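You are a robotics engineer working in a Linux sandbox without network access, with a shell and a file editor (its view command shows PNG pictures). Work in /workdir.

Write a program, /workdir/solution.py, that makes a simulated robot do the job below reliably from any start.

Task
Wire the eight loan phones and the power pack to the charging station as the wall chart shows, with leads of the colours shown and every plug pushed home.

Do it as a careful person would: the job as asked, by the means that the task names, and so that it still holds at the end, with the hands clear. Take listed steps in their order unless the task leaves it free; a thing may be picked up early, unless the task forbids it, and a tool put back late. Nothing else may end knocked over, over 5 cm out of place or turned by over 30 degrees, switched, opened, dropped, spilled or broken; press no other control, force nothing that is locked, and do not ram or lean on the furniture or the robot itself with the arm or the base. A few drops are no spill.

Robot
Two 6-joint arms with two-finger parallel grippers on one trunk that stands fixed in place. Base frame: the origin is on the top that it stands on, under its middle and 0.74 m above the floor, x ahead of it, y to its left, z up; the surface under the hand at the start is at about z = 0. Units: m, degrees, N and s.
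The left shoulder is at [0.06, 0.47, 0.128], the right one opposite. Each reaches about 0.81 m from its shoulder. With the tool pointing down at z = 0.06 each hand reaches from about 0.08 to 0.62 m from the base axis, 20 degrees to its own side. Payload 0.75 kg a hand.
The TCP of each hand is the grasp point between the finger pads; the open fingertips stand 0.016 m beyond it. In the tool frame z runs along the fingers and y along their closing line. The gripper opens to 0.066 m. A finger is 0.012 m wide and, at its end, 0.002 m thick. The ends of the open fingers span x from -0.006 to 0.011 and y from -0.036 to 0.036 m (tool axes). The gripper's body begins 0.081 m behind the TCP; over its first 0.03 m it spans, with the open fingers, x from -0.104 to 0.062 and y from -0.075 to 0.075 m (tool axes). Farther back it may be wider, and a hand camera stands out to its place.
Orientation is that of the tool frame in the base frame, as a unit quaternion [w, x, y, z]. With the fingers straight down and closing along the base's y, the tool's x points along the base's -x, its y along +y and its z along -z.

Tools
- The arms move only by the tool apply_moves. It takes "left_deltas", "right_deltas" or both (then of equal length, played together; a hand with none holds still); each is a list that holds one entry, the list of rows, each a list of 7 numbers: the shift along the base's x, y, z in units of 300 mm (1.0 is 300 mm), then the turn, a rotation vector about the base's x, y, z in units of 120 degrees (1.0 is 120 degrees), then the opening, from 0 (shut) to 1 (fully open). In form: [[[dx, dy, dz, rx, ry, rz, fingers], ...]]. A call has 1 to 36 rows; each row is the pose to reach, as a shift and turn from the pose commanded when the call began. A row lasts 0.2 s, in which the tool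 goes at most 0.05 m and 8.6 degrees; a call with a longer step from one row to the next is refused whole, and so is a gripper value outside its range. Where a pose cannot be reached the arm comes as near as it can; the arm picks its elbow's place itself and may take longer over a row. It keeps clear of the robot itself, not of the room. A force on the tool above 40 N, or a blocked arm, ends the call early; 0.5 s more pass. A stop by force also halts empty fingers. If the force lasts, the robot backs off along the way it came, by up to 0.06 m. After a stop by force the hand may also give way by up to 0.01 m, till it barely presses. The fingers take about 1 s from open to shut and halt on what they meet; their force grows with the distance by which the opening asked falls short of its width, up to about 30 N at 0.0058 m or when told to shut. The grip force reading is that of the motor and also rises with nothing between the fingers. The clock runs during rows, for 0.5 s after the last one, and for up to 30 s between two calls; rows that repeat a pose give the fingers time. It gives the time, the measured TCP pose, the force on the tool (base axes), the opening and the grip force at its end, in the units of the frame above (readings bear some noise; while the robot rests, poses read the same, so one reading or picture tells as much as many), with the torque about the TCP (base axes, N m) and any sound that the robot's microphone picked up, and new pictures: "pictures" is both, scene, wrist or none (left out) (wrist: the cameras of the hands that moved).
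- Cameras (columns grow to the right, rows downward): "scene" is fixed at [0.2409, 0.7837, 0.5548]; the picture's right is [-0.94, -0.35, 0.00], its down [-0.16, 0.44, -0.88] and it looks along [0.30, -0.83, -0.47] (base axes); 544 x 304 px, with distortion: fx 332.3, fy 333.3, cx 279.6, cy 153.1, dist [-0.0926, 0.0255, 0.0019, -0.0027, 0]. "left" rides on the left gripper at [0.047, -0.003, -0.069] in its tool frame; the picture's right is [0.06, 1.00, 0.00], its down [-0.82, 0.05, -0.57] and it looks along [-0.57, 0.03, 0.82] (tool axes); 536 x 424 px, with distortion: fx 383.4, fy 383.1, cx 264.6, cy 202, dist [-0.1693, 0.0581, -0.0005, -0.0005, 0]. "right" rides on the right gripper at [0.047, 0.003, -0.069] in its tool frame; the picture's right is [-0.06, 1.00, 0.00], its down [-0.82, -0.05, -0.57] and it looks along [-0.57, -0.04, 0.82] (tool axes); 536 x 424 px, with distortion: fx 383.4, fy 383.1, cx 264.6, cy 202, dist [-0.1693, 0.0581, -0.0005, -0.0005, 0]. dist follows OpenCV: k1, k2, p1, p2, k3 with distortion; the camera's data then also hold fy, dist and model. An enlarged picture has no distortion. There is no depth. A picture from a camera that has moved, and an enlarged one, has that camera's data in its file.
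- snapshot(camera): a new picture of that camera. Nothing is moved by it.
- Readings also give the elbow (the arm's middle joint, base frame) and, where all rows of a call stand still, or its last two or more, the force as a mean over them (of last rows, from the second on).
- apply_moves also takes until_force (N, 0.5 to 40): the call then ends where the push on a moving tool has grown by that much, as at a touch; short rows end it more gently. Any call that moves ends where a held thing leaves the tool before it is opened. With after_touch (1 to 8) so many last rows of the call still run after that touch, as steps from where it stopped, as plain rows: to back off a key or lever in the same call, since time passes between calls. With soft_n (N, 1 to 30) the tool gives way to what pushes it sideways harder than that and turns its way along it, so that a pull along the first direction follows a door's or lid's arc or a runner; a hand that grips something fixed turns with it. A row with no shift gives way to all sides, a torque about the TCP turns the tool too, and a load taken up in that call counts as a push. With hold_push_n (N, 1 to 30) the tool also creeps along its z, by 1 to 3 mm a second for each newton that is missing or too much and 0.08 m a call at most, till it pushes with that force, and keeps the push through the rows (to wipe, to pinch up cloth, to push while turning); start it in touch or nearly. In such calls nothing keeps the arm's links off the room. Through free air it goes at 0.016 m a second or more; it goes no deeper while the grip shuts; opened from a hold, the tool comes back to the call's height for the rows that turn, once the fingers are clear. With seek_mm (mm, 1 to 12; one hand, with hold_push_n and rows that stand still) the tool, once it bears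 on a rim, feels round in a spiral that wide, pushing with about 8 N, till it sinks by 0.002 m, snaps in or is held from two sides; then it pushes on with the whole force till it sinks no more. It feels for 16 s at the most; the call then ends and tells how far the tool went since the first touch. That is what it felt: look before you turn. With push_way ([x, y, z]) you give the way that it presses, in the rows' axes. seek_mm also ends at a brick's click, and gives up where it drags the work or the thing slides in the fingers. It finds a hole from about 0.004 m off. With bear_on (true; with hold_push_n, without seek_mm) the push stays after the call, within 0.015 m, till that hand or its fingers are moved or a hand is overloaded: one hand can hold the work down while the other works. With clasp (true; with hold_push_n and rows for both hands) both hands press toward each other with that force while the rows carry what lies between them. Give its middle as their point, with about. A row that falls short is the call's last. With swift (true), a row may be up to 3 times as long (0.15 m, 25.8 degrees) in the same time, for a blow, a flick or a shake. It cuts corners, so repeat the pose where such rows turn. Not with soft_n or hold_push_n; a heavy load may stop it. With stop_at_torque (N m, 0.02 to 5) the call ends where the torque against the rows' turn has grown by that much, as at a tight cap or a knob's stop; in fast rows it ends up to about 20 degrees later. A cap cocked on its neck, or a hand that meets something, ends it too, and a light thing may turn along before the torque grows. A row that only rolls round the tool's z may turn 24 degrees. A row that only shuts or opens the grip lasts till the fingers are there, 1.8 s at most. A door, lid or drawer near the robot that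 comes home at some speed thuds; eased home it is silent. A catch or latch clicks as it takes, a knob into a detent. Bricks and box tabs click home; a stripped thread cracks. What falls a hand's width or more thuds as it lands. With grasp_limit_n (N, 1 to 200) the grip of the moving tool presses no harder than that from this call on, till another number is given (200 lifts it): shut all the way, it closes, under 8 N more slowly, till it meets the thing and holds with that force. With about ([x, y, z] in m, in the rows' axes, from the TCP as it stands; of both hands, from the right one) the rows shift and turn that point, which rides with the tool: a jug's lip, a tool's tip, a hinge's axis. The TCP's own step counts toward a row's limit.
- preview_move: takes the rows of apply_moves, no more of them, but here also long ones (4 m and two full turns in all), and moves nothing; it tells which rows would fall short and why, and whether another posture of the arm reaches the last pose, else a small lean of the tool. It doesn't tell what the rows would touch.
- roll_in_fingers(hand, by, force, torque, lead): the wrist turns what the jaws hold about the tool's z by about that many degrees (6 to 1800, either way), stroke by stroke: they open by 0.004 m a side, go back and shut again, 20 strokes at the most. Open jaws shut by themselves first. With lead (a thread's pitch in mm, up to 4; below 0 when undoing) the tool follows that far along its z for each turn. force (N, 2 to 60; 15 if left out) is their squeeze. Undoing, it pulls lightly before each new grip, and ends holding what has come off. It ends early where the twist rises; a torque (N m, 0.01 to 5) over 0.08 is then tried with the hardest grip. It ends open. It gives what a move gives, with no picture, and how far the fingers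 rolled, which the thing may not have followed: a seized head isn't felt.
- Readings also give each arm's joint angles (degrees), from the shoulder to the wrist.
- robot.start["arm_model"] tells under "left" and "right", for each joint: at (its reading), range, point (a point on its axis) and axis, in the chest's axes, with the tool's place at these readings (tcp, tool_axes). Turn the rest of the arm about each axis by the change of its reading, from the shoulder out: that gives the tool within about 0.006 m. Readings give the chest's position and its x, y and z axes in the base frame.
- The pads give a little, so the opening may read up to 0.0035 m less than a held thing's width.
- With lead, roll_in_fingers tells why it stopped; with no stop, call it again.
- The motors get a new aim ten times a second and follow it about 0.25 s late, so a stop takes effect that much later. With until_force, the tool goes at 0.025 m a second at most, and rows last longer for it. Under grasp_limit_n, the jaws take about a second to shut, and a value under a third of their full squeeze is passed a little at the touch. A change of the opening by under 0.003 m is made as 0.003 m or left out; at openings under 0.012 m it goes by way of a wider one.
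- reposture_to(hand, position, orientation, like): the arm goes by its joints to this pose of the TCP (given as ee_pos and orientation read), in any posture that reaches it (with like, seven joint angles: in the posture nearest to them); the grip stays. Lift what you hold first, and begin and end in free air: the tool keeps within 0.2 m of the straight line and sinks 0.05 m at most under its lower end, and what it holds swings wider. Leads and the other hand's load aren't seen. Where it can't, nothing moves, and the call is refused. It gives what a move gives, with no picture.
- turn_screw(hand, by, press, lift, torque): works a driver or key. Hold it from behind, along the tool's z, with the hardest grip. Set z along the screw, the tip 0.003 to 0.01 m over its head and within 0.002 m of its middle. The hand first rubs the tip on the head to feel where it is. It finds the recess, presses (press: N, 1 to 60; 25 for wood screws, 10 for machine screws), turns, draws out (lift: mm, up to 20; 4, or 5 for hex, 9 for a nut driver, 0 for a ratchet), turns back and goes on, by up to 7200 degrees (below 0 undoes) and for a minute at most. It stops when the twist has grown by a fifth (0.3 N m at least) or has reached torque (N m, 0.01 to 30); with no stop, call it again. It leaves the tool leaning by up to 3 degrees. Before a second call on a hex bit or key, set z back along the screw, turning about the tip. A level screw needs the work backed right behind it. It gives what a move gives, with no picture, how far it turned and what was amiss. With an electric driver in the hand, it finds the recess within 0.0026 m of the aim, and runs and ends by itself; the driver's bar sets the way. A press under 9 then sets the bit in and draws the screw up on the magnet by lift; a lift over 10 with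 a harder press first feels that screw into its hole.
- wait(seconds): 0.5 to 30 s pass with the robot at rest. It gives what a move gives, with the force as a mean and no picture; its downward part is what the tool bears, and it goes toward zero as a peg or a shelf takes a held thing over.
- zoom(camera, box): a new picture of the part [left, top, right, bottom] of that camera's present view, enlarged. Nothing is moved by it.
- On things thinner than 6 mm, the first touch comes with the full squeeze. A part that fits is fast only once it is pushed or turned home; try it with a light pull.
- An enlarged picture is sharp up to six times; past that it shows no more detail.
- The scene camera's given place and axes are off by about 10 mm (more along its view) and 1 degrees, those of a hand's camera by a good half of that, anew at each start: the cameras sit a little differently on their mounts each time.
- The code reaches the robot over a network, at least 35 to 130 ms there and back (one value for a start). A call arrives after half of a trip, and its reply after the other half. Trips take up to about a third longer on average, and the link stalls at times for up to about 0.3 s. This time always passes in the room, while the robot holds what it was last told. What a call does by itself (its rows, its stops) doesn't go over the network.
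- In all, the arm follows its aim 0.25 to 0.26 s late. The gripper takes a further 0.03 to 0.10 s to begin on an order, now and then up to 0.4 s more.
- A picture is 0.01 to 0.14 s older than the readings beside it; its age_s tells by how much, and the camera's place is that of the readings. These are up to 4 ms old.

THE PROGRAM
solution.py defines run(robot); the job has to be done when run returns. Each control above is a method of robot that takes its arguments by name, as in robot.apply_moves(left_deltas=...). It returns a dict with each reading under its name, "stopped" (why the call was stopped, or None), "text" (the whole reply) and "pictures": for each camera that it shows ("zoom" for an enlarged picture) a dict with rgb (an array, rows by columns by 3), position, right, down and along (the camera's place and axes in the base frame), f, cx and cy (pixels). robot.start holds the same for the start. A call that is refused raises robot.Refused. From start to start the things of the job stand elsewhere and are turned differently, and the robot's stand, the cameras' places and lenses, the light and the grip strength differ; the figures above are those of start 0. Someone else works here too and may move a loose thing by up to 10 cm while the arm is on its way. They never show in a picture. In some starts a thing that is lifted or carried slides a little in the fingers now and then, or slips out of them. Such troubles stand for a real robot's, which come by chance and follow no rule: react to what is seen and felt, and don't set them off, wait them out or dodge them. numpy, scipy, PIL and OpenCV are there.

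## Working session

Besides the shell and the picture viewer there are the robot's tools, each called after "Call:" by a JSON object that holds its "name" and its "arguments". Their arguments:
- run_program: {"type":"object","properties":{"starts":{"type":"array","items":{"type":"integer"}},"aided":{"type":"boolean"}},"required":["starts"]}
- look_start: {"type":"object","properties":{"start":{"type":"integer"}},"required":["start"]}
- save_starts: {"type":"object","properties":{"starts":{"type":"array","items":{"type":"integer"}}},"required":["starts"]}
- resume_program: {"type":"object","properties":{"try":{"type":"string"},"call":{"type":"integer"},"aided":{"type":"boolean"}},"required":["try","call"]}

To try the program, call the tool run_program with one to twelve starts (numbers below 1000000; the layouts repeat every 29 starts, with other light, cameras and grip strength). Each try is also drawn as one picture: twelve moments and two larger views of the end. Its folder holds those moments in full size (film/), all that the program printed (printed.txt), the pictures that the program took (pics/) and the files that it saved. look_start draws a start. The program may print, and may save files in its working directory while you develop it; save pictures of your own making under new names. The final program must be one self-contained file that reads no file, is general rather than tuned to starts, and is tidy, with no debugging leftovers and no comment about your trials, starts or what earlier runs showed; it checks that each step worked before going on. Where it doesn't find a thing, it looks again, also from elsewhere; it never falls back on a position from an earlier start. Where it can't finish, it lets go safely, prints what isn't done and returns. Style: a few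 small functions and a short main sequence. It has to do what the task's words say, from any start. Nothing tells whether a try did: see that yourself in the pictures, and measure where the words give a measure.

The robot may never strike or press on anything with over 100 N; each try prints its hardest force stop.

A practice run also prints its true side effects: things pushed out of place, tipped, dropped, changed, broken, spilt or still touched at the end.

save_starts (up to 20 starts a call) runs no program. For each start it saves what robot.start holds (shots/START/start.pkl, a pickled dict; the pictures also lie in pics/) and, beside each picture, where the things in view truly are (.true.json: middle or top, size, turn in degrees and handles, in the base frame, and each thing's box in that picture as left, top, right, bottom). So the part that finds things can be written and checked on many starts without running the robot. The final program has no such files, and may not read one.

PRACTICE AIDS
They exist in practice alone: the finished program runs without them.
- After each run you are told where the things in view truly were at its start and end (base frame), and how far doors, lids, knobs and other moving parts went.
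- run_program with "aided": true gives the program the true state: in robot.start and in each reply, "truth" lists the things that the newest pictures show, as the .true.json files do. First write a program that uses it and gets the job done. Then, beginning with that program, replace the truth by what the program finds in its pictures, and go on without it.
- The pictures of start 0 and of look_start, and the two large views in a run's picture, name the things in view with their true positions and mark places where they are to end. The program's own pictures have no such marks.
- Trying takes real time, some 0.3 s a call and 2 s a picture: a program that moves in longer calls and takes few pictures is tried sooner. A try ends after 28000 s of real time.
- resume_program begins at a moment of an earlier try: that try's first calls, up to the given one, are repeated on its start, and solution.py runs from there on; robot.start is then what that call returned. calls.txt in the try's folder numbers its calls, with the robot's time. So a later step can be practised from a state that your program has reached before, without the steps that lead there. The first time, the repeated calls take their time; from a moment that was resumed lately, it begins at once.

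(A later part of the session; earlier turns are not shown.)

View /workdir/my/m.png

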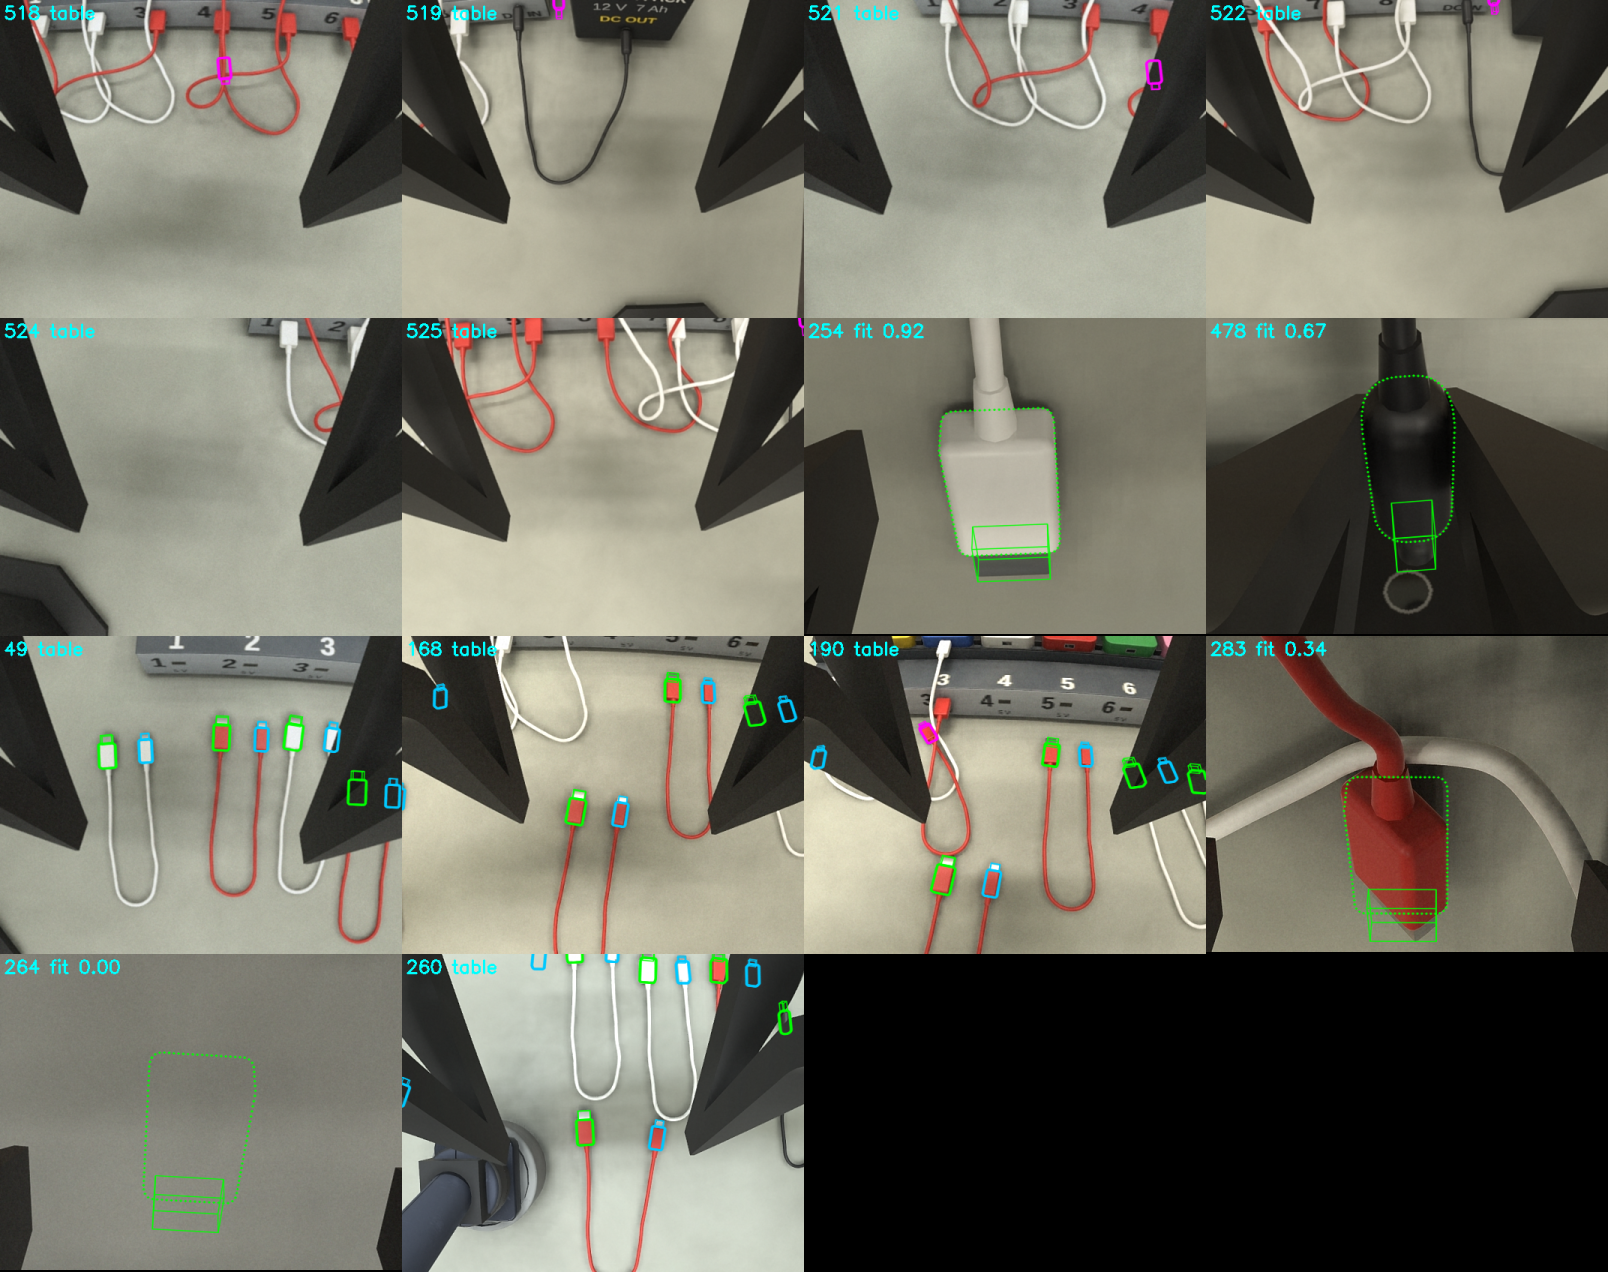

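```bash
cd /workdir; wc -l src/*.py; cat src/a_base.py src/b_arm.py
```

```text
  161 src/a_base.py
  221 src/b_arm.py
  236 src/c_station.py
   67 src/d_plugs.py
  116 src/e_table.py
  191 src/f_handling.py
  158 src/g_job.py
 1150 total
import contextlib
import dataclasses
import functools
import itertools

import cv2
import numpy as np
from numpy.linalg import inv, norm
from scipy import ndimage
from scipy.optimize import linear_sum_assignment
from scipy.spatial.transform import Rotation

MM, DEG = 0.001, np.pi / 180


# ---------------------------------------------------------------- geometry

def frame(rotation, position):
    T = np.eye(4)
    T[:3, :3], T[:3, 3] = rotation, position
    return T


def shift(x=0.0, y=0.0, z=0.0):
    return frame(np.eye(3), (x, y, z))


def twist(v):
    """The pose with translation v[:3] and rotation vector v[3:]."""
    return frame(cv2.Rodrigues(np.array(v[3:6], float))[0], v[:3])


def turn(x=0.0, y=0.0, z=0.0):
    return twist((0, 0, 0, x, y, z))


def gap(A, B):
    """Shift and rotation vector, in base axes, that take pose A to pose B."""
    return np.r_[B[:3, 3] - A[:3, 3], Rotation.from_matrix(B[:3, :3] @ A[:3, :3].T).as_rotvec()]


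def moved(A, step):
    return frame(twist(step)[:3, :3] @ A[:3, :3], A[:3, 3] + step[:3])


def carry(T, points):
    return np.asarray(points) @ T[:3, :3].T + T[:3, 3]


def heading(T):
    return np.arctan2(T[1, 0], T[0, 0])


def hand(pitch):
    """Fingers down and closing along y, their tips leaning ahead by pitch."""
    return turn(y=np.pi - pitch)


def solve(residual, x, sigma, scales):
    """Robust Gauss-Newton fit with a zero-mean prior; gives the estimate and its covariance."""
    x, sigma = np.array(x, float), np.asarray(sigma, float)
    for scale in scales:
        r = residual(x)
        J = np.array([residual(x + d) - r for d in np.diag(sigma * 1e-3)]).T * 1e3
        weight = 1 / (1 + (r / scale) ** 2)
        spread = inv(J.T @ (J * weight[:, None]) + np.eye(len(x)))
        x -= sigma * (spread @ (J.T @ (weight * r) + x / sigma))
    return x, spread * np.outer(sigma, sigma)


# ---------------------------------------------------------------- pictures

LYING = frame([[0, -1, 0], [-1, 0, 0], [0, 0, -1]], (0, 0, 0))    # picture axes on a level face
UPRIGHT = frame([[0, 0, 1], [-1, 0, 0], [0, -1, 0]], (0, 0, 0))   # and on one that faces the robot


def told_pose(picture):
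    axes = np.c_[picture["right"], picture["down"], picture["along"]]
    return frame(Rotation.from_matrix(axes).as_matrix(), picture["position"])


class View:
    """A hand camera's picture, with its lens and its pose in the base frame."""

    def __init__(self, arm, picture):
        self.arm, self.q, self.width, self.rgb = arm, arm.q, arm.width, picture["rgb"].astype("f")
        self.grey = self.rgb.mean(2)
        self.focal = np.array([picture["f"], picture.get("fy", picture["f"])])
        self.centre = np.array([picture["cx"], picture["cy"]])
        self.lens = picture.get("dist", np.zeros(5))
        self.tool = arm.tool
        self.pose = self.tool @ arm.camera

    def project(self, points, pose=None):
        k1, k2, p1, p2, _ = self.lens
        local = carry(inv(self.pose if pose is None else pose), points)
        depth = np.maximum(local[..., 2], MM)
        x, y = local[..., 0] / depth, local[..., 1] / depth
        r = np.minimum(x * x + y * y, 1.5)
        gain = 1 + r * (k1 + r * k2) + 2 * (p1 * y + p2 * x) * (r < 1.5)
        return np.stack([x * gain + p2 * r, y * gain + p1 * r], -1) * self.focal + self.centre

    def at_height(self, points, z):
        """Where the sight lines through points reach a height."""
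        eye = self.pose[:3, 3]
        return eye + (points - eye) * (z - eye[2]) / (points - eye)[..., 2:]

    def inside(self, pixels, margin=0):
        return ((pixels >= margin) & (pixels <= np.array(self.grey.shape[::-1]) - 1 - margin)).all(-1)

    def flat(self, image, plane, size, step):
        """The image as it lies on the x-y plane of a pose, over size around its origin."""
        u, v = grid(size, step)
        return sample(image, self.project(carry(plane, np.stack([u, v, 0 * u], -1))))


def grid(size, step):
    return np.meshgrid(*[step * np.arange(-(n := int(side / step / 2)), n + 1) for side in size])


def sample(image, pixels):
    return cv2.remap(image, pixels.astype("f"), None, cv2.INTER_LINEAR)


def block(u, v, width, height):
    step = u[0, 1] - u[0, 0]
    return np.clip((width / 2 - abs(u)) / step + 0.5, 0, 1) * np.clip((height / 2 - abs(v)) / step + 0.5, 0, 1)


def disc(u, v, width):
    return np.clip((width / 2 - np.hypot(u, v)) / (u[0, 1] - u[0, 0]) + 0.5, 0, 1)


def lettering(u, v, text, width, height, stroke=17):
    page = np.zeros((200, 100 + 110 * len(text)), np.uint8)
    for i, letter in enumerate(text):
        cv2.putText(page, letter, (40 + 110 * i, 150), cv2.FONT_HERSHEY_SIMPLEX, 4, 1, stroke)
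    x, y, w, h = cv2.boundingRect(page)
    page = cv2.GaussianBlur(page.astype("f"), (0, 0), 0.6 * (u[0, 1] - u[0, 0]) * h / height)
    return sample(page, np.stack([x + w * (0.5 + u / width), y + h * (0.5 + v / height)], -1))


def correlate(patch, pattern):
    grain = np.random.default_rng(0).random(patch.shape, "f")   # keeps blank areas from matching
    return cv2.matchTemplate(patch + 2 * grain, cv2.GaussianBlur(pattern.astype("f"), (0, 0), 0.7), cv2.TM_CCOEFF_NORMED)


def spot(view, plane, mark, reach):
    """Where on a plane, within reach of its origin, a mark shows, and how well it matches."""
    size, draw = mark
    if not view.inside(view.project(plane[:3, 3])):
        return None, 0
    step = max(0.8 * norm(plane[:3, 3] - view.pose[:3, 3]) / view.focal[0], 0.15 * MM)
    patch = view.flat(view.grey, plane, np.array(size) * MM + 2 * reach + 4 * step, step)
    score = correlate(patch, draw(*grid(size, step / MM)))
    row, col = np.unravel_index(score.argmax(), score.shape)
    if not (0 < row < len(score) - 1 and 0 < col < score.shape[1] - 1):
        return None, 0
    top = [(a - c) / (2 * (a - 2 * b + c)) for a, b, c in (score[row, col - 1:col + 2], score[row - 1:row + 2, col])]
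    u, v = (np.add((col, row), top) - np.array(score.shape[::-1]) // 2) * step
    return carry(plane, (u, v, 0)), score[row, col]


# ---------------------------------------------------------------- arms

OPEN = 66 * MM
FINGERTIP = np.array([8.6 * MM, OPEN / 2, 15.3 * MM])   # an open finger's corner on the camera's side
STIFFNESS = np.array([150.0, 130.0, 250.0, 40.0, 65.0, 40.0])   # of the joints, N m per radian


class Trouble(Exception):
    """A step did not work."""


class Arm:
    """Kinematics, calibration and state of one arm; q are the joint angles as the motors read them."""

    def __init__(self, name, start):
        model, joints = start["arm_model"][name], [0, 1, 3, 4, 5, 6]
        chest = frame(np.transpose(start["chest axes"]), start["chest position"])
        self.name, self.side = name, 1 if name == "left" else -1
        self.zero = np.radians(model["at"])[joints]
        self.limits = np.radians(model["range"])[joints]
        self.points = carry(chest, np.array(model["point"])[joints])
        self.axes = [chest[:3, :3] @ axis / norm(axis) for axis in np.array(model["axis"])[joints]]
        self.tip = chest @ frame(Rotation.from_matrix(np.transpose(model["tool_axes"])).as_matrix(), model["tcp"])
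        self.read(start)
        self.aim = self.q + self.strain
        self.mount = inv(self.forward(self.q)[0]) @ told_pose(start["pictures"][name])
        self.stand, self.sights, self.fingertips, self.opening = np.eye(4), [], None, OPEN
        self.drift = np.zeros(2)   # how far, in millimetres, to aim beside a mouth to hit it
        self.correct(np.zeros(18))
        self.sight = View(self, start["pictures"][name])

    def correct(self, error):
        self.error, self.offsets = error, error[:6]
        self.camera, self.base = self.mount @ twist(error[6:12]), self.stand @ twist(error[12:])

    def forward(self, q):
        """The tool's pose, and each joint's place and axis, in the robot's frame."""
        T, points, axes = np.eye(4), [], []
        for point, axis, angle in zip(self.points, self.axes, q - self.zero):
            points.append(T[:3, :3] @ point + T[:3, 3])
            axes.append(T[:3, :3] @ axis)
            R = cv2.Rodrigues(axis * angle)[0]
            T = T @ frame(R, point - R @ point)
        return T @ self.tip, np.array(points), np.array(axes)

    def jacobian(self, q):
        T, points, axes = self.forward(q)
        return T, np.vstack([np.cross(axes, T[:3, 3] - points).T, axes.T])

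    def inverse(self, pose, q, free=6):
        """The readings, near q, at which the tool truly has this pose, or with three free joints its position; else None."""
        pose = inv(self.base) @ pose
        for _ in range(25):
            T, J = self.jacobian(q + self.offsets)
            miss, J = gap(T, pose)[:free], J[:free] * (np.arange(6) < free)
            if abs(miss).max() < 1e-5:
                return q
            step = np.linalg.solve(J.T @ J + 1e-6 * np.eye(6), J.T @ miss)
            q = q + step * min(1, 0.4 / abs(step).max())
        return None

    def posture(self, pose, near):
        """Of the two ways of the wrist that give a pose, the one within the joints' ranges that is nearer; else None."""
        q = self.inverse(pose, near)
        if q is None:
            return None
        flipped = q + np.r_[0, 0, 0, np.pi, -2 * (q[4] + self.offsets[4]), np.pi]
        ways = [np.angle(np.exp(1j * way)) for way in (q, flipped)]
        ways = [way for way in ways if (abs(way - self.limits.mean(1)) < np.ptp(self.limits, axis=1) / 2 - 3 * DEG).all()]
        return self.inverse(pose, min(ways, key=lambda way: abs(way - near).sum() + abs(way[3]) / 2)) if ways else None

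    def sag(self, q):
        """How far the joints give under the part of the arm's weight that the motors do not make up for."""
        T, points, axes = self.forward(q)
        loads = (points[2], 2, 0.67), (points[4], 3, 2.87), (T[:3, 3], 6, 1.73)   # place, joints before it, newtons
        return sum(-load * np.cross(axes, place - points)[:, 2] * (np.arange(6) < n) for place, n, load in loads) / STIFFNESS

    def play(self, q):
        """How far friction lets each joint trail its aim."""
        return np.array([0.14, 0.28, 0.44, 0.11, 0.22, 0.08]) * DEG + [0, 0.85, 0, 0, 0, 0] * abs(self.sag(q))

    def follow(self, told):
        T, J = self.jacobian(self.q)
        weight = np.array([10, 10, 10, 1, 1, 1]) ** 2   # the position is told more finely than the angles
        self.q = self.q + np.linalg.solve(J.T * weight @ J + 0.1 * np.eye(6), J.T * weight @ gap(T, told))

    def read(self, reply):
        get = lambda key: np.array(reply[f"{self.name}_{key}"], float)
        self.q = np.radians(np.delete(get("joint angles"), 2))
        self.follow(frame(Rotation.from_quat(np.roll(get("orientation"), -1)).as_matrix(), get("ee_pos")))
        self.width, self.force = float(get("width")), get("ft_force")
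        _, points, axes = self.forward(self.q)
        torque = np.r_[np.cross(axes[:3], points[4] - points[:3]) @ self.force, axes[3:] @ get("moment")]
        self.strain = 0.3 * self.sag(self.q) - torque / STIFFNESS

    def tool_at(self, q):
        return self.base @ self.forward(q + self.offsets)[0]

    @property
    def tool(self):
        return self.tool_at(self.q)

    @property
    def shoulder(self):
        return carry(self.base, self.points[1])

    def raised(self):
        """The tool's pose straight above, high enough to clear all that is on the table."""
        return shift(z=max(0.14 - self.tool[2, 3], 0)) @ self.tool

    def reaches(self, pose):
        """Whether the tool gets to a pose with a bent elbow and clear of the robot's own feet."""
        q = self.posture(pose, self.zero)
        back = carry(inv(self.base) @ pose, (0.03, 0, -0.1))
        feet = norm(back[:2] - [(0, 0), self.points[0, :2]], axis=1)
        return q is not None and q[2] > 30 * DEG and abs(q[4]) > 12 * DEG and (feet > (0.12 * (back[2] < 0.25), 0.17)).all()

    def course(self, poses, pace):
        """Joint angles, one set a row, that lead the tool on straight lines through the poses while the wrist turns evenly."""
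        course = [self.q]
        for pose in poses:
            q, here, goal = course[-1], self.tool_at(course[-1]), self.posture(pose, course[-1])
            if goal is None and (goal := self.inverse(pose, q, 3)) is None:
                raise Trouble(f"out of the {self.name} arm's reach")
            low = min(here[2, 3], pose[2, 3]) < 0.05   # close to the table the hand goes gently
            rows = int(max(norm((pose - here)[:3, 3]) / (min(pace, 15 * MM) if low else pace), abs(goal - q).max() / (7.5 * DEG))) + 1
            for share in np.arange(1, rows + 1) / rows:
                even = q + share * (goal - q)
                straight = self.inverse(moved(here, share * gap(here, pose)), even, 3)
                course.append(even if straight is None else straight)
        return course[1:]

    def ahead(self, course):
        """Aims that run ahead of a course by as much as the joints will trail."""
        aims, lead = [], np.zeros(6)
        for last, q in zip([self.q] + course, course):
            lead = np.clip((q - last) / (0.03 * DEG), -1, 1) if norm(q - last) > 1e-6 else lead
            aims.append(q + self.play(q) * lead)
        return aims

    def spread(self, aims):
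        """The aims, with more between those that lie too far apart for one row."""
        spread = []
        for last, aim in zip([self.aim] + aims, aims):
            step = gap(self.forward(last)[0], self.forward(aim)[0])
            spread += list(np.linspace(last, aim, int(max(norm(step[:3]) / 0.046, norm(step[3:]) / (7.6 * DEG))) + 2)[1:])
        return spread

    def rows(self, aims):
        start, *poses = [self.forward(aim - self.sag(aim))[0] for aim in [self.aim] + aims]
        scale = np.repeat([0.3, 120 * DEG], 3)
        return [[[*map(float, gap(start, pose) / scale), float(self.opening / OPEN)] for pose in poses]]


class Rig:
    """Both arms, their cameras and the microphone."""

    def __init__(self, robot):
        self.robot, self.heard = robot, ""
        self.arms = self.left, self.right = Arm("left", robot.start), Arm("right", robot.start)

    def call(self, control, **arguments):
        try:
            reply = getattr(self.robot, control)(**arguments)
        except self.robot.Refused as refusal:
            raise Trouble(f"refused: {refusal}")
        self.heard += "".join(line for line in reply["text"].splitlines() if "heard" in line)
        return reply

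    def send(self, aims):
        """Plays each arm's list of joint aims; tells whether all of them ran."""
        aims = {arm: arm.spread(rows) for arm, rows in aims.items()}
        length = max(map(len, aims.values()))
        count = 36 if all(np.ptp(rows, axis=0).max() < 100 * DEG for rows in aims.values()) else 15
        for first in range(0, length, count):
            part = {arm: (rows + rows[-1:] * length)[first:min(first + count, length)] for arm, rows in aims.items()}
            reply = self.call("apply_moves", **{f"{arm.name}_deltas": arm.rows(rows) for arm, rows in part.items()})
            cut = bool(reply["stopped"]) or "out of reach" in reply["text"]
            for arm in self.arms:
                arm.read(reply)
                aim = part.get(arm, [arm.aim])[-1]
                arm.aim = arm.q + arm.strain if cut or abs(aim - arm.q).max() > 30 * DEG else aim
            if cut:
                return False
        return True

    def move(self, paths, pace=30 * MM, learn=0.3):
        """Leads each arm's tool through its poses, at most pace in a row; later moves make up for a share of the miss."""
        courses = {arm: arm.course(poses, pace) for arm, poses in paths.items()}
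        if not self.send({arm: arm.ahead(course) for arm, course in courses.items()}):
            raise Trouble("a move was cut short")
        for arm, course in courses.items():
            arm.aim = arm.aim + learn * np.clip(arm.q - course[-1], -DEG, DEG)

    def grip(self, arm, opening):
        arm.opening = opening
        self.send({arm: [arm.aim]})

    def look(self, arm, points=None, margin=8 * MM):
        """A new picture from a hand's camera, enlarged about the points if any are given."""
        if points is None:
            picture = self.call("snapshot", camera=arm.name)["pictures"][arm.name]
        else:
            points, size = np.array(points)[:, None] + margin * np.r_[np.eye(3), -np.eye(3)], np.array(arm.sight.grey.shape[::-1])
            pixels = arm.sight.project(points.reshape(-1, 3), arm.tool @ arm.camera)
            half = size * min((np.ptp(pixels, axis=0) / size).max(), 1) / 2
            middle = np.clip((pixels.min(0) + pixels.max(0)) / 2, half, size - half)
            picture = self.call("zoom", camera=arm.name, box=[int(side) for side in np.r_[middle - half, middle + half]])["pictures"]["zoom"]
        arm.follow(told_pose(picture) @ inv(arm.mount))
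        return View(arm, picture)

    def rest(self, arm):
        """Takes an empty hand up and out of the way."""
        rest = arm.base @ shift(0.3, arm.side * 0.4, 0.24) @ hand(0)
        if norm(gap(arm.tool, rest)[:3]) > 0.03:
            self.move({arm: [arm.raised(), rest]}, 40 * MM)

    def make_room(self, arm):
        self.rest(self.left if arm is self.right else self.right)
```

```bash
cd /workdir; cat src/f_handling.py
```

```text
# ---------------------------------------------------------------- handling plugs

HANG = 0.32               # a lead whose one plug is held this high hangs clear of the others,
DANGLE = (0.065, 0.015)   # with its other plug so far behind it and to its right
PUSHING = np.array([22, 27, 32, 36]) * DEG   # leans of the fingers that keep them off a socket's face


@dataclasses.dataclass(eq=False)
class Socket:
    """A socket; its pose is that of a plug pushed home in it."""
    name: str
    colour: str
    kind: Kind
    mark: tuple
    pose: np.ndarray
    filled: bool = False


def level(pose, z):
    return shift(*pose[:2, 3], z) @ turn(z=heading(pose))


def overhead(arm, x, y, distance=0.29):
    """A tool pose at which the camera looks at a place on the table from as nearly above as the arm can."""
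    for lean in range(0, 60, 5):
        tool = shift(x, y) @ hand((lean - 35) * DEG) @ shift(*-carry(arm.camera, (0, 0, distance)))
        if arm.reaches(tool):
            return tool
    raise Trouble(f"out of the {arm.name} camera's sight")


def hold(kind, pitch, clearance=0.0):
    """The tool's pose, in a lying plug's frame, that holds it with the fingertips so far off the table."""
    return shift(3 * MM - kind.body[0], 0, clearance - kind.body[2] / 2) @ hand(pitch) @ shift(*-FINGERTIP * (1, 0, 1))


def handles(arm, pitch, kind, pose):
    return all(arm.reaches(pose @ shift(x, 0, z) @ hold(kind, pitch)) for x, z in ((0.01, 0), (-0.03, 0.04)))


def choose_hand(rig, kind, pose, goal):
    """An arm, and a lean of its fingers, with which it reaches a plug and, if any does, its goal too."""
    for poses, pitches in ((pose, goal), PUSHING), ((pose,), np.r_[PUSHING, 0.2, 0, -0.2]):
        for arm in sorted(rig.arms, key=lambda arm: max(norm(pose[:3, 3] - arm.shoulder) for pose in poses)):
            for pitch in pitches:
                if all(handles(arm, pitch, kind, pose) for pose in poses):
                    return arm, pitch
    raise Trouble("a plug is out of both arms' reach")


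class Grip:
    """One plug in one hand, from the table to where it is to go; held is its pose in the tool's frame."""

    def __init__(self, rig, plug, goal):
        self.rig, self.plug, self.kind, self.goal, self.held = rig, plug, plug.kind, goal, None
        self.arm, self.pitch = choose_hand(rig, plug.kind, plug.pose, goal)

    @property
    def pose(self):
        return self.arm.tool @ self.held

    def fit(self, view, kind, pose, sigma, reach):
        pose, share = fit_outline(view, self.plug.colour, kind, pose, np.repeat([MM, DEG], 3) * sigma, reach, self.held is not None)
        note("fit", view, colour=self.plug.colour, kind=kind.name, pose=pose, share=share)
        return share, kind, pose

    def examine(self):
        """Looks closely at the lying plug; gives its exact pose."""
        rig, arm, plug = self.rig, self.arm, self.plug
        rig.make_room(arm)
        arm.opening, plug.checked, plug.doubts = 40 * MM, True, plug.doubts + 1
        views = [plug.pose @ shift(x, 0, z) @ hold(plug.kind, self.pitch) for x, z in ((-0.03, 0.09), (-0.02, 0.036))]
        rig.move({arm: [arm.raised()] + views}, 40 * MM)
        view = rig.look(arm, carry(plug.pose, plug.kind.solid), 15 * MM)
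        share, kind, pose = max((self.fit(view, kind, plug.pose, (5, 5, 1.5, 6, 7, 6), 8) for kind in KINDS[plug.colour]), key=lambda fit: fit[0])
        if share < 0.45:
            plug.doubts += 2
            raise Trouble(f"no {plug.colour} plug lies where one was seen")
        plug.kind = kind
        if kind is not self.kind:
            raise Trouble(f"a {kind.name} plug was taken for a {self.kind.name} one")
        note("lies", None, at=gap(np.eye(4), pose) / U, pitch=self.pitch / DEG, arm=arm.name, crowding=plug.crowding)
        return pose

    def take(self, clearance=MM):
        rig, arm, kind, pose = self.rig, self.arm, self.kind, self.examine()
        middle = pose @ shift(*kind.middle)
        lying = level(middle, max(middle[2, 3] - MM, kind.body[2] / 2)) @ shift(*-kind.middle)
        above, around = [lying @ shift(x, 0, z) @ hold(kind, self.pitch, clearance) for x, z in ((-0.002, 0.016), (0, 0))]
        arm.opening = kind.body[1] + 10 * MM
        rig.move({arm: [above, around, around]}, 8 * MM, 0)
        note("down", None, miss=gap(around, arm.tool) / U)
        if norm(gap(around, arm.tool)[:3]) > 8 * MM:
            raise Trouble("something is in the fingers' way")
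        rig.grip(arm, 0)
        if arm.width < 5 * MM:
            raise Trouble("the fingers missed the plug")
        seen = inv(arm.tool) @ pose
        self.held = shift(seen[0, 3], 0, seen[2, 3]) @ turn(y=np.arctan2(-seen[2, 0], seen[0, 0]))
        note("grasp", None, width=arm.width / MM, inhand=gap(np.eye(4), hold(kind, self.pitch) @ self.held) / U)

    def sound(self):
        """Whether the plug, as it is held, can be pushed home at its goal."""
        kind = self.kind
        x, _, z, _, tilt, _ = gap(shift(*kind.middle), hold(kind, self.pitch) @ self.held @ shift(*kind.middle))
        square = abs(self.arm.width + MM - kind.body[1]) < MM and abs(x) < 4.5 * MM and z > -4.5 * MM and abs(tilt) < 14 * DEG
        return square and self.pitch in PUSHING and handles(self.arm, self.pitch, kind, self.goal)

    def aloft(self, pose, dangle=(0, 0)):
        """A tool pose that has the plug, or its dangling other end, over a place, tilted and turned no more than the reach demands."""
        away = np.arctan2(*carry(inv(pose), self.arm.shoulder)[1::-1] * -1)
        for tilt, share in sorted(itertools.product(np.arange(0, 71, 10) * DEG, (0, 0.35, 0.7, 1)), key=sum):
            beside = shift(dangle[0] * np.cos(tilt), dangle[1], 0.7 * dangle[0] * np.sin(tilt))
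            if self.arm.reaches(tool := pose @ turn(z=share * away) @ beside @ turn(y=-tilt) @ inv(self.held)):
                note("aloft", None, tilt=tilt / DEG, yaw=share * away / DEG) if dangle[0] and pose[2, 3] < HANG else 0
                return tool
        raise Trouble(f"too high for the {self.arm.name} arm")

    def go(self, poses, pace=30 * MM):
        self.rig.move({self.arm: [self.aloft(pose) for pose in poses]}, pace)

    def swing(self, place):
        """Lifts the whole lead clear and lets it down again, the held plug over a place and the other on the table to its right."""
        start, end = level(self.pose, 0) @ shift(-0.03, -0.03), place @ shift(0, -0.05)
        self.go([shift(z=0.03) @ self.pose], 12 * MM)
        up, over, touching = [self.aloft(level(pose, z), DANGLE) for pose, z in ((start, HANG), (end, HANG), (end, HANG - 0.045))]
        self.rig.move({self.arm: [self.aloft(level(self.pose, 0.18)), up, up] + 6 * [over]}, 25 * MM)
        self.rig.move({self.arm: [touching] + [self.aloft(level(place, z)) for z in (0.18, 0.06)]}, 25 * MM)

    def release(self):
        rig, arm, self.held = self.rig, self.arm, None
        rig.send({arm: [(arm.aim + arm.q) / 2, arm.q]})
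        rig.grip(arm, self.kind.body[1] + 10 * MM)
        rig.move({arm: [arm.tool @ shift(z=-0.03)]}, 15 * MM)

    def lay(self, place):
        self.go([level(place, 0.05), level(place, self.kind.body[2] / 2 + MM)], 15 * MM)
        self.release()

    def sight(self, socket):
        """Looks at the held plug and the socket together; gives the plug's pose at which its pin touches the mouth."""
        arm, kind = self.arm, self.kind
        view = self.rig.look(arm, np.r_[carry(self.pose, kind.solid), [socket.pose[:3, 3]]])
        share, _, pose = self.fit(view, kind, self.pose, (1, 1, 1, 2, 4, 1.5), 5)
        point, score = spot(view, socket.pose @ UPRIGHT, socket.mark, 4 * MM)
        note("sight", None, slip=gap(self.pose, pose) / U, port=None if point is None else carry(inv(socket.pose), point) / MM, score=score)
        self.held = inv(arm.tool) @ pose
        if share < 0.35 or not self.sound():
            raise Trouble("the plug has shifted in the fingers")
        if score < 0.55:
            raise Trouble(f"{socket.name} does not show")
        return frame(socket.pose[:3, :3], point) @ shift(-kind.pin[0])

    def push(self, poses, forces):
        """Leads the plug through nearby poses, one a row, pushing along its pin with the forces; tells whether all rows ran."""
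        arm, aims = self.arm, []
        course = [arm.course([pose @ inv(self.held)], 30 * MM)[-1] for pose in poses]
        for q, aim, force in zip(course, arm.ahead(course), forces):
            T, J = arm.jacobian(q + arm.offsets)
            plug = T @ self.held
            aims.append(aim + J.T @ np.r_[plug[:3, 0], np.cross((plug - T)[:3, 3], plug[:3, 0])] * force / STIFFNESS)
        return self.rig.send({arm: aims})

    def press(self, mouth, aside):
        """Feels for the mouth so many millimetres aside and, if the pin enters, pushes till it snaps home; else backs off."""
        arm, aim, self.rig.heard = self.arm, aside + self.arm.drift, ""
        at = lambda depth: mouth @ shift(depth * MM, *aim * MM)
        where = lambda: (inv(mouth) @ self.pose)[:3, 3] / MM
        if self.push([at(depth) for depth in (-9, -4.5, -2.5, -1, 0.5, 0.8, 1.1, 1.4)], (0, 0, 0, 0, 0, 2, 5, 8)):
            arm.drift = np.clip(arm.drift + 0.6 * (aside - where()[1:]), -3, 3)
        note("peck", None, aside=aside, aim=aim, at=where(), force=self.arm.force)
        for force, entered in (12, 0.9), (16, 2.5), (20, 3.5), (23, 3.5), (26, 3.5):
            depth = where()[0]
            if "snap" in self.rig.heard or not entered < depth < 14 or norm(where()[1:]) > 3:
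                break
            self.push([at(depth + 1), at(depth + 2)], (force - 2, force))
            note("push", None, F=force, at=where(), force=self.arm.force)
        if "snap" not in self.rig.heard:
            self.push([at(depth) for depth in (where()[0] - 1, -4, -12, -20, -26)], [0] * 5)
        return "snap" in self.rig.heard

    def insert(self, socket):
        for aside in (0, 0), (0, 0), (0, -1), (0, 1), (1, 0), (-1, 0), (0, -2), (0, 2):
            self.rig.move({self.arm: [socket.pose @ shift(-self.kind.pin[0] - 14 * MM) @ inv(self.held)]}, 6 * MM, 1)
            if self.press(self.sight(socket), aside):
                socket.filled = True
                note("SEATED", None, name=socket.name)
                return self.release()
        raise Trouble(f"the plug did not go into {socket.name}")
```

```bash
cd /workdir; cat src/g_job.py src/e_table.py
```

```text
# ---------------------------------------------------------------- the job

def box(*sides):
    return np.array(list(itertools.product(*sides))) * MM


class Job:
    """Wires the leads one by one from left to right, clearing the table before each port first."""

    def __init__(self, rig, chart, pack):
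        self.rig, self.table, self.grip = rig, Table(), None
        self.pack = Socket("the power pack", "black", BARREL, RING, pack)
        self.leads = [(Socket(f"port {port}", colour, WIDE, PORT, port_pose(port)),
                       Socket(f"the phone in bay {bay}", colour, NARROW, SLOT, phone_pose(bay))) for port, bay, colour in chart]
        self.leads.append((Socket("DC IN", "black", BARREL, JACK, DC_IN), self.pack))
        self.sockets = [socket for lead in self.leads for socket in lead]

    def solids(self):
        """The corners of the station, the power pack and the plugs in them."""
        station = [box((-1, 200), (-290, 306), (0, 47)), box((45, 200), (-245, 306), (0, 76))]
        plugs = [carry(socket.pose, box((-34, 0), (-11, 11), (-6, 6))) for socket in self.sockets if socket.filled]
        return station + plugs + [carry(self.pack.pose, box((-6, 150), (-55, 55), (-28, 68)))]

    def look(self, x, y):
        """Looks down on a place with the nearer hand."""
        rig = self.rig
        arm = min(rig.arms, key=lambda arm: abs(arm.shoulder[1] - y) + 0.3 * abs(arm.tool[1, 3] - y))
        rig.make_room(arm)
        if arm.tool[2, 3] < 0.1:
            rig.move({arm: [arm.raised()]})
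        arm.opening = OPEN
        rig.move({arm: [overhead(arm, x, y)]}, 40 * MM)
        self.table.update(rig.look(arm), self.solids())

    def survey(self):
        rig = self.rig
        rig.move({arm: [arm.raised()] for arm in rig.arms})
        rig.left.opening = rig.right.opening = OPEN
        for places in (0.08, -0.34), (0.21, -0.2), (0.35, -0.06):
            rig.move({arm: [overhead(arm, -0.16, y)] for arm, y in zip(rig.arms, places)}, 40 * MM)
            for arm in rig.arms:
                self.table.update(rig.look(arm), self.solids())

    def take(self, plug, goal):
        self.grip = Grip(self.rig, plug, goal)
        self.grip.take()
        return self.grip

    def lay_aside(self, grip, near, rows):
        """Lays the lead in hand down at a clear place near a pose, in one of the rows before the station."""
        self.table.lift(grip.plug)
        places = [shift(x, near[1, 3] + y, grip.kind.body[2] / 2) @ turn(z=yaw)
                  for x in rows for y in np.arange(-0.21, 0.22, 0.015) for yaw in (-0.4, 0, 0.4) if near[1, 3] + y > -0.42]
        costs = self.table.clutter(places) + [1500 * norm((place - near)[:2, 3]) + 100 * abs(heading(place)) for place in places]
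        place = next((place for place in np.array(places)[costs.argsort()] if handles(grip.arm, grip.pitch, grip.kind, place)), grip.plug.pose)
        note("PARK", None, colour=grip.plug.colour, kind=grip.kind.name, at=gap(np.eye(4), place) / U)
        grip.swing(place)
        grip.lay(place)
        self.look(place[0, 3], place[1, 3] - 0.025)

    def clear_way(self, socket):
        """Lays aside the other leads that lie before a socket; gives the plug that is to go into it."""
        lane = socket.pose[1, 3]
        in_way = lambda plug: plug.pose[0, 3] > -0.16 and -0.12 < plug.pose[1, 3] - lane < 0.08
        self.look(-0.13, lane - 0.03)
        for _ in range(4):
            plugs = [plug for plug in self.table.plugs if plug.kind is not NARROW]
            chosen = min((plug for plug in plugs if plug.colour == socket.colour), default=None, key=lambda plug: 0.1 * plug.doubts - plug.pose[1, 3])
            others = [plug for plug in plugs if in_way(plug) and plug is not chosen and plug.doubts < 2 and not plug.colour == socket.colour == "black"]
            if not others:
                break
            other = min(others, key=lambda plug: plug.crowding)
            self.lay_aside(self.take(other, other.pose), other.pose, (-0.18, -0.2, -0.23))
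        if chosen is None:
            raise Trouble(f"no loose {socket.colour} lead was found")
        return chosen

    def first_end(self, socket, landing):
        """Lays a lead out before a socket, its other plug at the landing, and plugs it in."""
        grip = self.take(self.clear_way(socket), socket.pose)
        if not grip.sound():
            self.lay_aside(grip, landing @ shift(0, 0.05), (-0.09, -0.18))
            raise Trouble("the plug had to be laid down again")
        self.table.lift(grip.plug)
        for plug in self.table.plugs:
            plug.settled = True
        grip.swing(landing @ shift(0, 0.05))
        before = socket.pose @ shift(-0.034)   # coming from the side, the fingers push the cable of the phone above away
        grip.go([shift(-0.005, landing[1, 3] + 0.05 - before[1, 3]) @ before, before], 12 * MM)
        grip.insert(socket)

    def other_end(self, socket, landing):
        """The loose plug of the lead that has just been laid out."""
        cost = lambda plug: plug.distance(landing) + 0.2 * plug.settled + 0.06 * plug.doubts
        for aside, limit in (0, 0.1), (-0.1, 0.13), (0.12, 0.3):
            self.look(landing[0, 3] - 0.04, landing[1, 3] + aside)
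            plugs = [plug for plug in self.table.plugs if (plug.colour, plug.kind) == (socket.colour, socket.kind) and cost(plug) < limit]
            if plugs:
                return min(plugs, key=cost)
        raise Trouble("the lead's other end was not found")

    def second_end(self, socket, landing):
        plug = self.other_end(socket, landing)
        note("landed", None, off=gap(landing, plug.pose) / U, crowding=plug.crowding)
        if socket is self.pack:
            socket.pose = find_pack(self.rig)
        grip = self.take(plug, socket.pose)
        self.table.plugs.remove(plug)
        if not grip.sound():
            raise Trouble("the plug had to be laid down again")
        before = socket.pose @ shift(-0.034)
        grip.go([shift(-0.01, 0, 0.04) @ grip.pose, shift(-0.01, 0, before[2, 3] + 0.03) @ grip.pose, shift(-0.01, 0, 0.03) @ before, before])
        grip.insert(socket)

    def let_go(self, place):
        """After trouble: lays what is held down at a place and gets the hands clear."""
        rig, grip = self.rig, self.grip
        with contextlib.suppress(Trouble):
            if grip and grip.held is not None and grip.arm.width > 5 * MM:
                high = max(grip.pose[2, 3] + 0.02, 0.05)
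                grip.go([level(grip.pose, high) @ shift(-0.015), level(place, min(high, 0.12))])
                grip.lay(place)
        for arm in rig.arms:
            with contextlib.suppress(Trouble):
                rig.grip(arm, max(arm.opening, 26 * MM))
                rig.move({arm: [arm.raised()]}, 12 * MM)
        self.grip = None

    def connect(self, first, second):
        landing = level(first.pose, 0) @ (shift(-0.1, -0.055) if second is self.pack else shift(-0.07, -0.08))
        for _ in range(5):
            try:
                if not first.filled:
                    self.first_end(first, landing)
                if not second.filled:
                    self.second_end(second, landing)
                return
            except Trouble as trouble:
                note("TROUBLE", None, text=f"{first.name} to {second.name}: {trouble}")
                self.let_go(landing @ shift(0, 0.05 * (not first.filled)))
            with contextlib.suppress(Trouble):
                self.survey()


def run(robot):
    rig = Rig(robot)
    survey_station(rig)
    job = Job(rig, read_chart(rig), find_pack(rig))
    job.survey()
    for lead in job.leads:
        note("checkpoint", None, _job=job)
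        job.connect(*lead)
    job.survey()
    for arm in rig.arms:
        rig.rest(arm)
    print("not done:", [socket.name for socket in job.sockets if not socket.filled])


# ---------------------------------------------------------------- leads on the table

KINDS = {"red": (WIDE, NARROW), "white": (WIDE, NARROW), "black": (BARREL,)}


@dataclasses.dataclass(eq=False)
class Plug:
    """A loose plug."""
    colour: str
    kind: Kind
    pose: np.ndarray
    crowding: float = 0.0    # square millimetres of other things on it and close beside it
    doubts: int = 0          # how often it has not looked or gripped like a plug
    checked: bool = False    # its kind is known from a close look
    settled: bool = False    # it lay there before the lead in hand was laid out

    def distance(self, pose):
        return norm((self.pose - pose)[:2, 3])

    def like(self, other):
        return self.colour == other.colour and self.distance(other.pose) < 7 * MM and self.pose[:3, 0] @ other.pose[:3, 0] > 0.9


@functools.cache
def footprint(kind, yaw):
    """A plug's body and the start of its cable from above, one cell to the millimetre."""
    (u, v), (length, width, _) = grid((70, 70), 1), kind.body / MM
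    x, y = u * np.cos(yaw) + v * np.sin(yaw), v * np.cos(yaw) - u * np.sin(yaw)
    inside = lambda x, length, width: np.clip(length / 2 - abs(x), 0, 1) * np.clip(width / 2 - abs(y), 0, 1)
    return np.float32(inside(x, length, width) + inside(x + length / 2 + 9, 20, 4.5))


class Table:
    """What was last seen on the table: the loose plugs, and maps with one cell to the millimetre."""

    MIDDLE, SIZE = shift(-0.15, 0), (0.6, 1.12)

    def __init__(self):
        blank = np.zeros(grid(self.SIZE, MM)[0].shape, "f")
        self.plugs, self.known, self.shares = [], blank.copy(), {colour: blank.copy() for colour in KINDS}
        self.origin = np.array(blank.shape[::-1]) // 2 - self.MIDDLE[:2, 3] / MM

    def cell(self, points):
        return points[..., :2] / MM + self.origin

    def patch(self, image, pose, x, y):
        """A map's cells within ranges, in millimetres, of a pose's x and y."""
        u, v = np.meshgrid(np.arange(*x), np.arange(*y))
        return sample(image, self.cell(carry(pose, np.dstack([u, v, 0 * u]) * MM)))

    def match(self, shares, colour):
        """The plugs whose footprints show in the maps."""
        votes = np.pad(shares[colour] + np.minimum(sum(shares.values()), 1) - 1, 35, constant_values=-1)
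        rows, cols = 2 * np.array(np.nonzero(cv2.blur(shares[colour], (13, 13))[::2, ::2] > 0.5))
        trials = list(itertools.product(KINDS[colour], np.arange(-180, 180, 6) * DEG))
        shapes = np.array([footprint(*trial) for trial in trials])
        scores = np.tensordot(np.lib.stride_tricks.sliding_window_view(votes, (71, 71))[rows, cols], shapes, ((1, 2), (1, 2)))
        while scores.max(initial=0) > 130:
            at, best = np.unravel_index(scores.argmax(), scores.shape)
            (kind, yaw), (x, y) = trials[best], ((cols[at], rows[at]) - self.origin) * MM
            yield Plug(colour, kind, shift(x, y, kind.body[2] / 2) @ turn(z=yaw) @ shift(*-kind.middle))
            way = (cols - cols[at] + 1j * (rows - rows[at])) * np.exp(-1j * yaw)
            scores[np.hypot(way.real / 28, way.imag / 11) < 1] = 0

    def measure(self, plug, shares, view):
        """Tells a plug's kind by its width, and how crowded it lies."""
        own, taken = shares[plug.colour], sum(shares.values())
        width = np.median(sum(np.minimum.accumulate(self.patch(own, plug.pose, (-19, -5), (0.5 * way, 14 * way, way))).sum(0) for way in (1, -1)))
        slanted = np.ptp(carry(inv(plug.pose), view.at_height(carry(plug.pose, NARROW.solid), 6 * MM))[:, 1]) / MM
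        if plug.kind is not BARREL:   # a red plug's flanks show as well as its top
            plug.kind = WIDE if width > (5.6 + 0.7 * slanted if plug.colour == "red" else 13.7) else NARROW
        side = plug.kind.body[1] / MM / 2
        plug.doubts = int(width < 2 * side - 2)
        plug.crowding = sum(self.patch(image, plug.pose, (-26, 2), y).sum() for image, y in (
            (taken, (side + 2.5, side + 9)), (taken, (-side - 8.5, -side - 2)), (taken - own, (2 - side, side - 2))))

    def update(self, view, solids):
        """Takes in a view from above, but for what the solids and other bulky dark things hide."""
        rgb = view.flat(view.rgb, self.MIDDLE @ shift(z=6 * MM), self.SIZE, MM)
        ground = np.percentile(view.rgb, 70, axis=(0, 1))
        bulky = ndimage.distance_transform_edt(rgb[..., 0] < 0.53 * ground[0]) > 12
        seen = np.float32(ndimage.distance_transform_edt(~bulky) > 15)
        for solid in solids:
            cv2.fillConvexPoly(seen, cv2.convexHull(np.int32(self.cell(view.at_height(solid, 6 * MM)))), 0)
        rgb[seen == 0] = ground
        shares = {colour: share * seen for colour, share in colour_shares(rgb, 0.5).items()}
        self.shares = {colour: np.where(seen, shares[colour], self.shares[colour]) for colour in KINDS}
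        self.known = np.maximum(self.known, seen)
        shown = lambda plug, margin: self.patch(seen, plug.pose, (-32 - margin, margin), (-7 - margin, 8 + margin)).mean()
        found = [plug for colour in KINDS for plug in self.match(shares, colour) if shown(plug, 0) > 0.8]
        self.plugs = [old for old in self.plugs if shown(old, 0) < 0.9 or any(map(old.like, found))]
        for plug in found:
            self.measure(plug, shares, view)
            plug.doubts += int(shown(plug, 3) < 1)
            old = next(filter(plug.like, self.plugs), None)
            if old is None:
                self.plugs.append(plug)
            elif not old.checked and plug.doubts <= old.doubts:
                old.kind, old.pose, old.crowding, old.doubts = plug.kind, plug.pose, plug.crowding, plug.doubts
        note("table", view, _plugs=[(p.colour, p.kind.name, p.pose, p.doubts) for p in self.plugs])

    def lift(self, plug):
        """Forgets the lead of a plug that is taken off the table."""
        share = self.shares[plug.colour]
        parts = np.float32(ndimage.label(cv2.dilate(share, np.ones((7, 7))) > 0.5)[0])
        share[parts == self.patch(parts, plug.pose, (-16, -8), (-2, 3)).max()] = 0
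        self.plugs.remove(plug)

    def clutter(self, poses):
        """How much a lead would lie on, were it laid down with its first plug at each pose."""
        taken = sum(self.shares.values()) + 1 - self.known
        behind = taken - 0.97 * (1 - self.known)
        return np.array([10 * self.patch(taken, pose, (-35, 15), (-22, 23)).sum() + 3 * self.patch(taken, pose, (-35, 15), (-75, -22)).sum()
                         + self.patch(behind, pose, (-170, -35), (-60, 10)).sum() for pose in poses])
```

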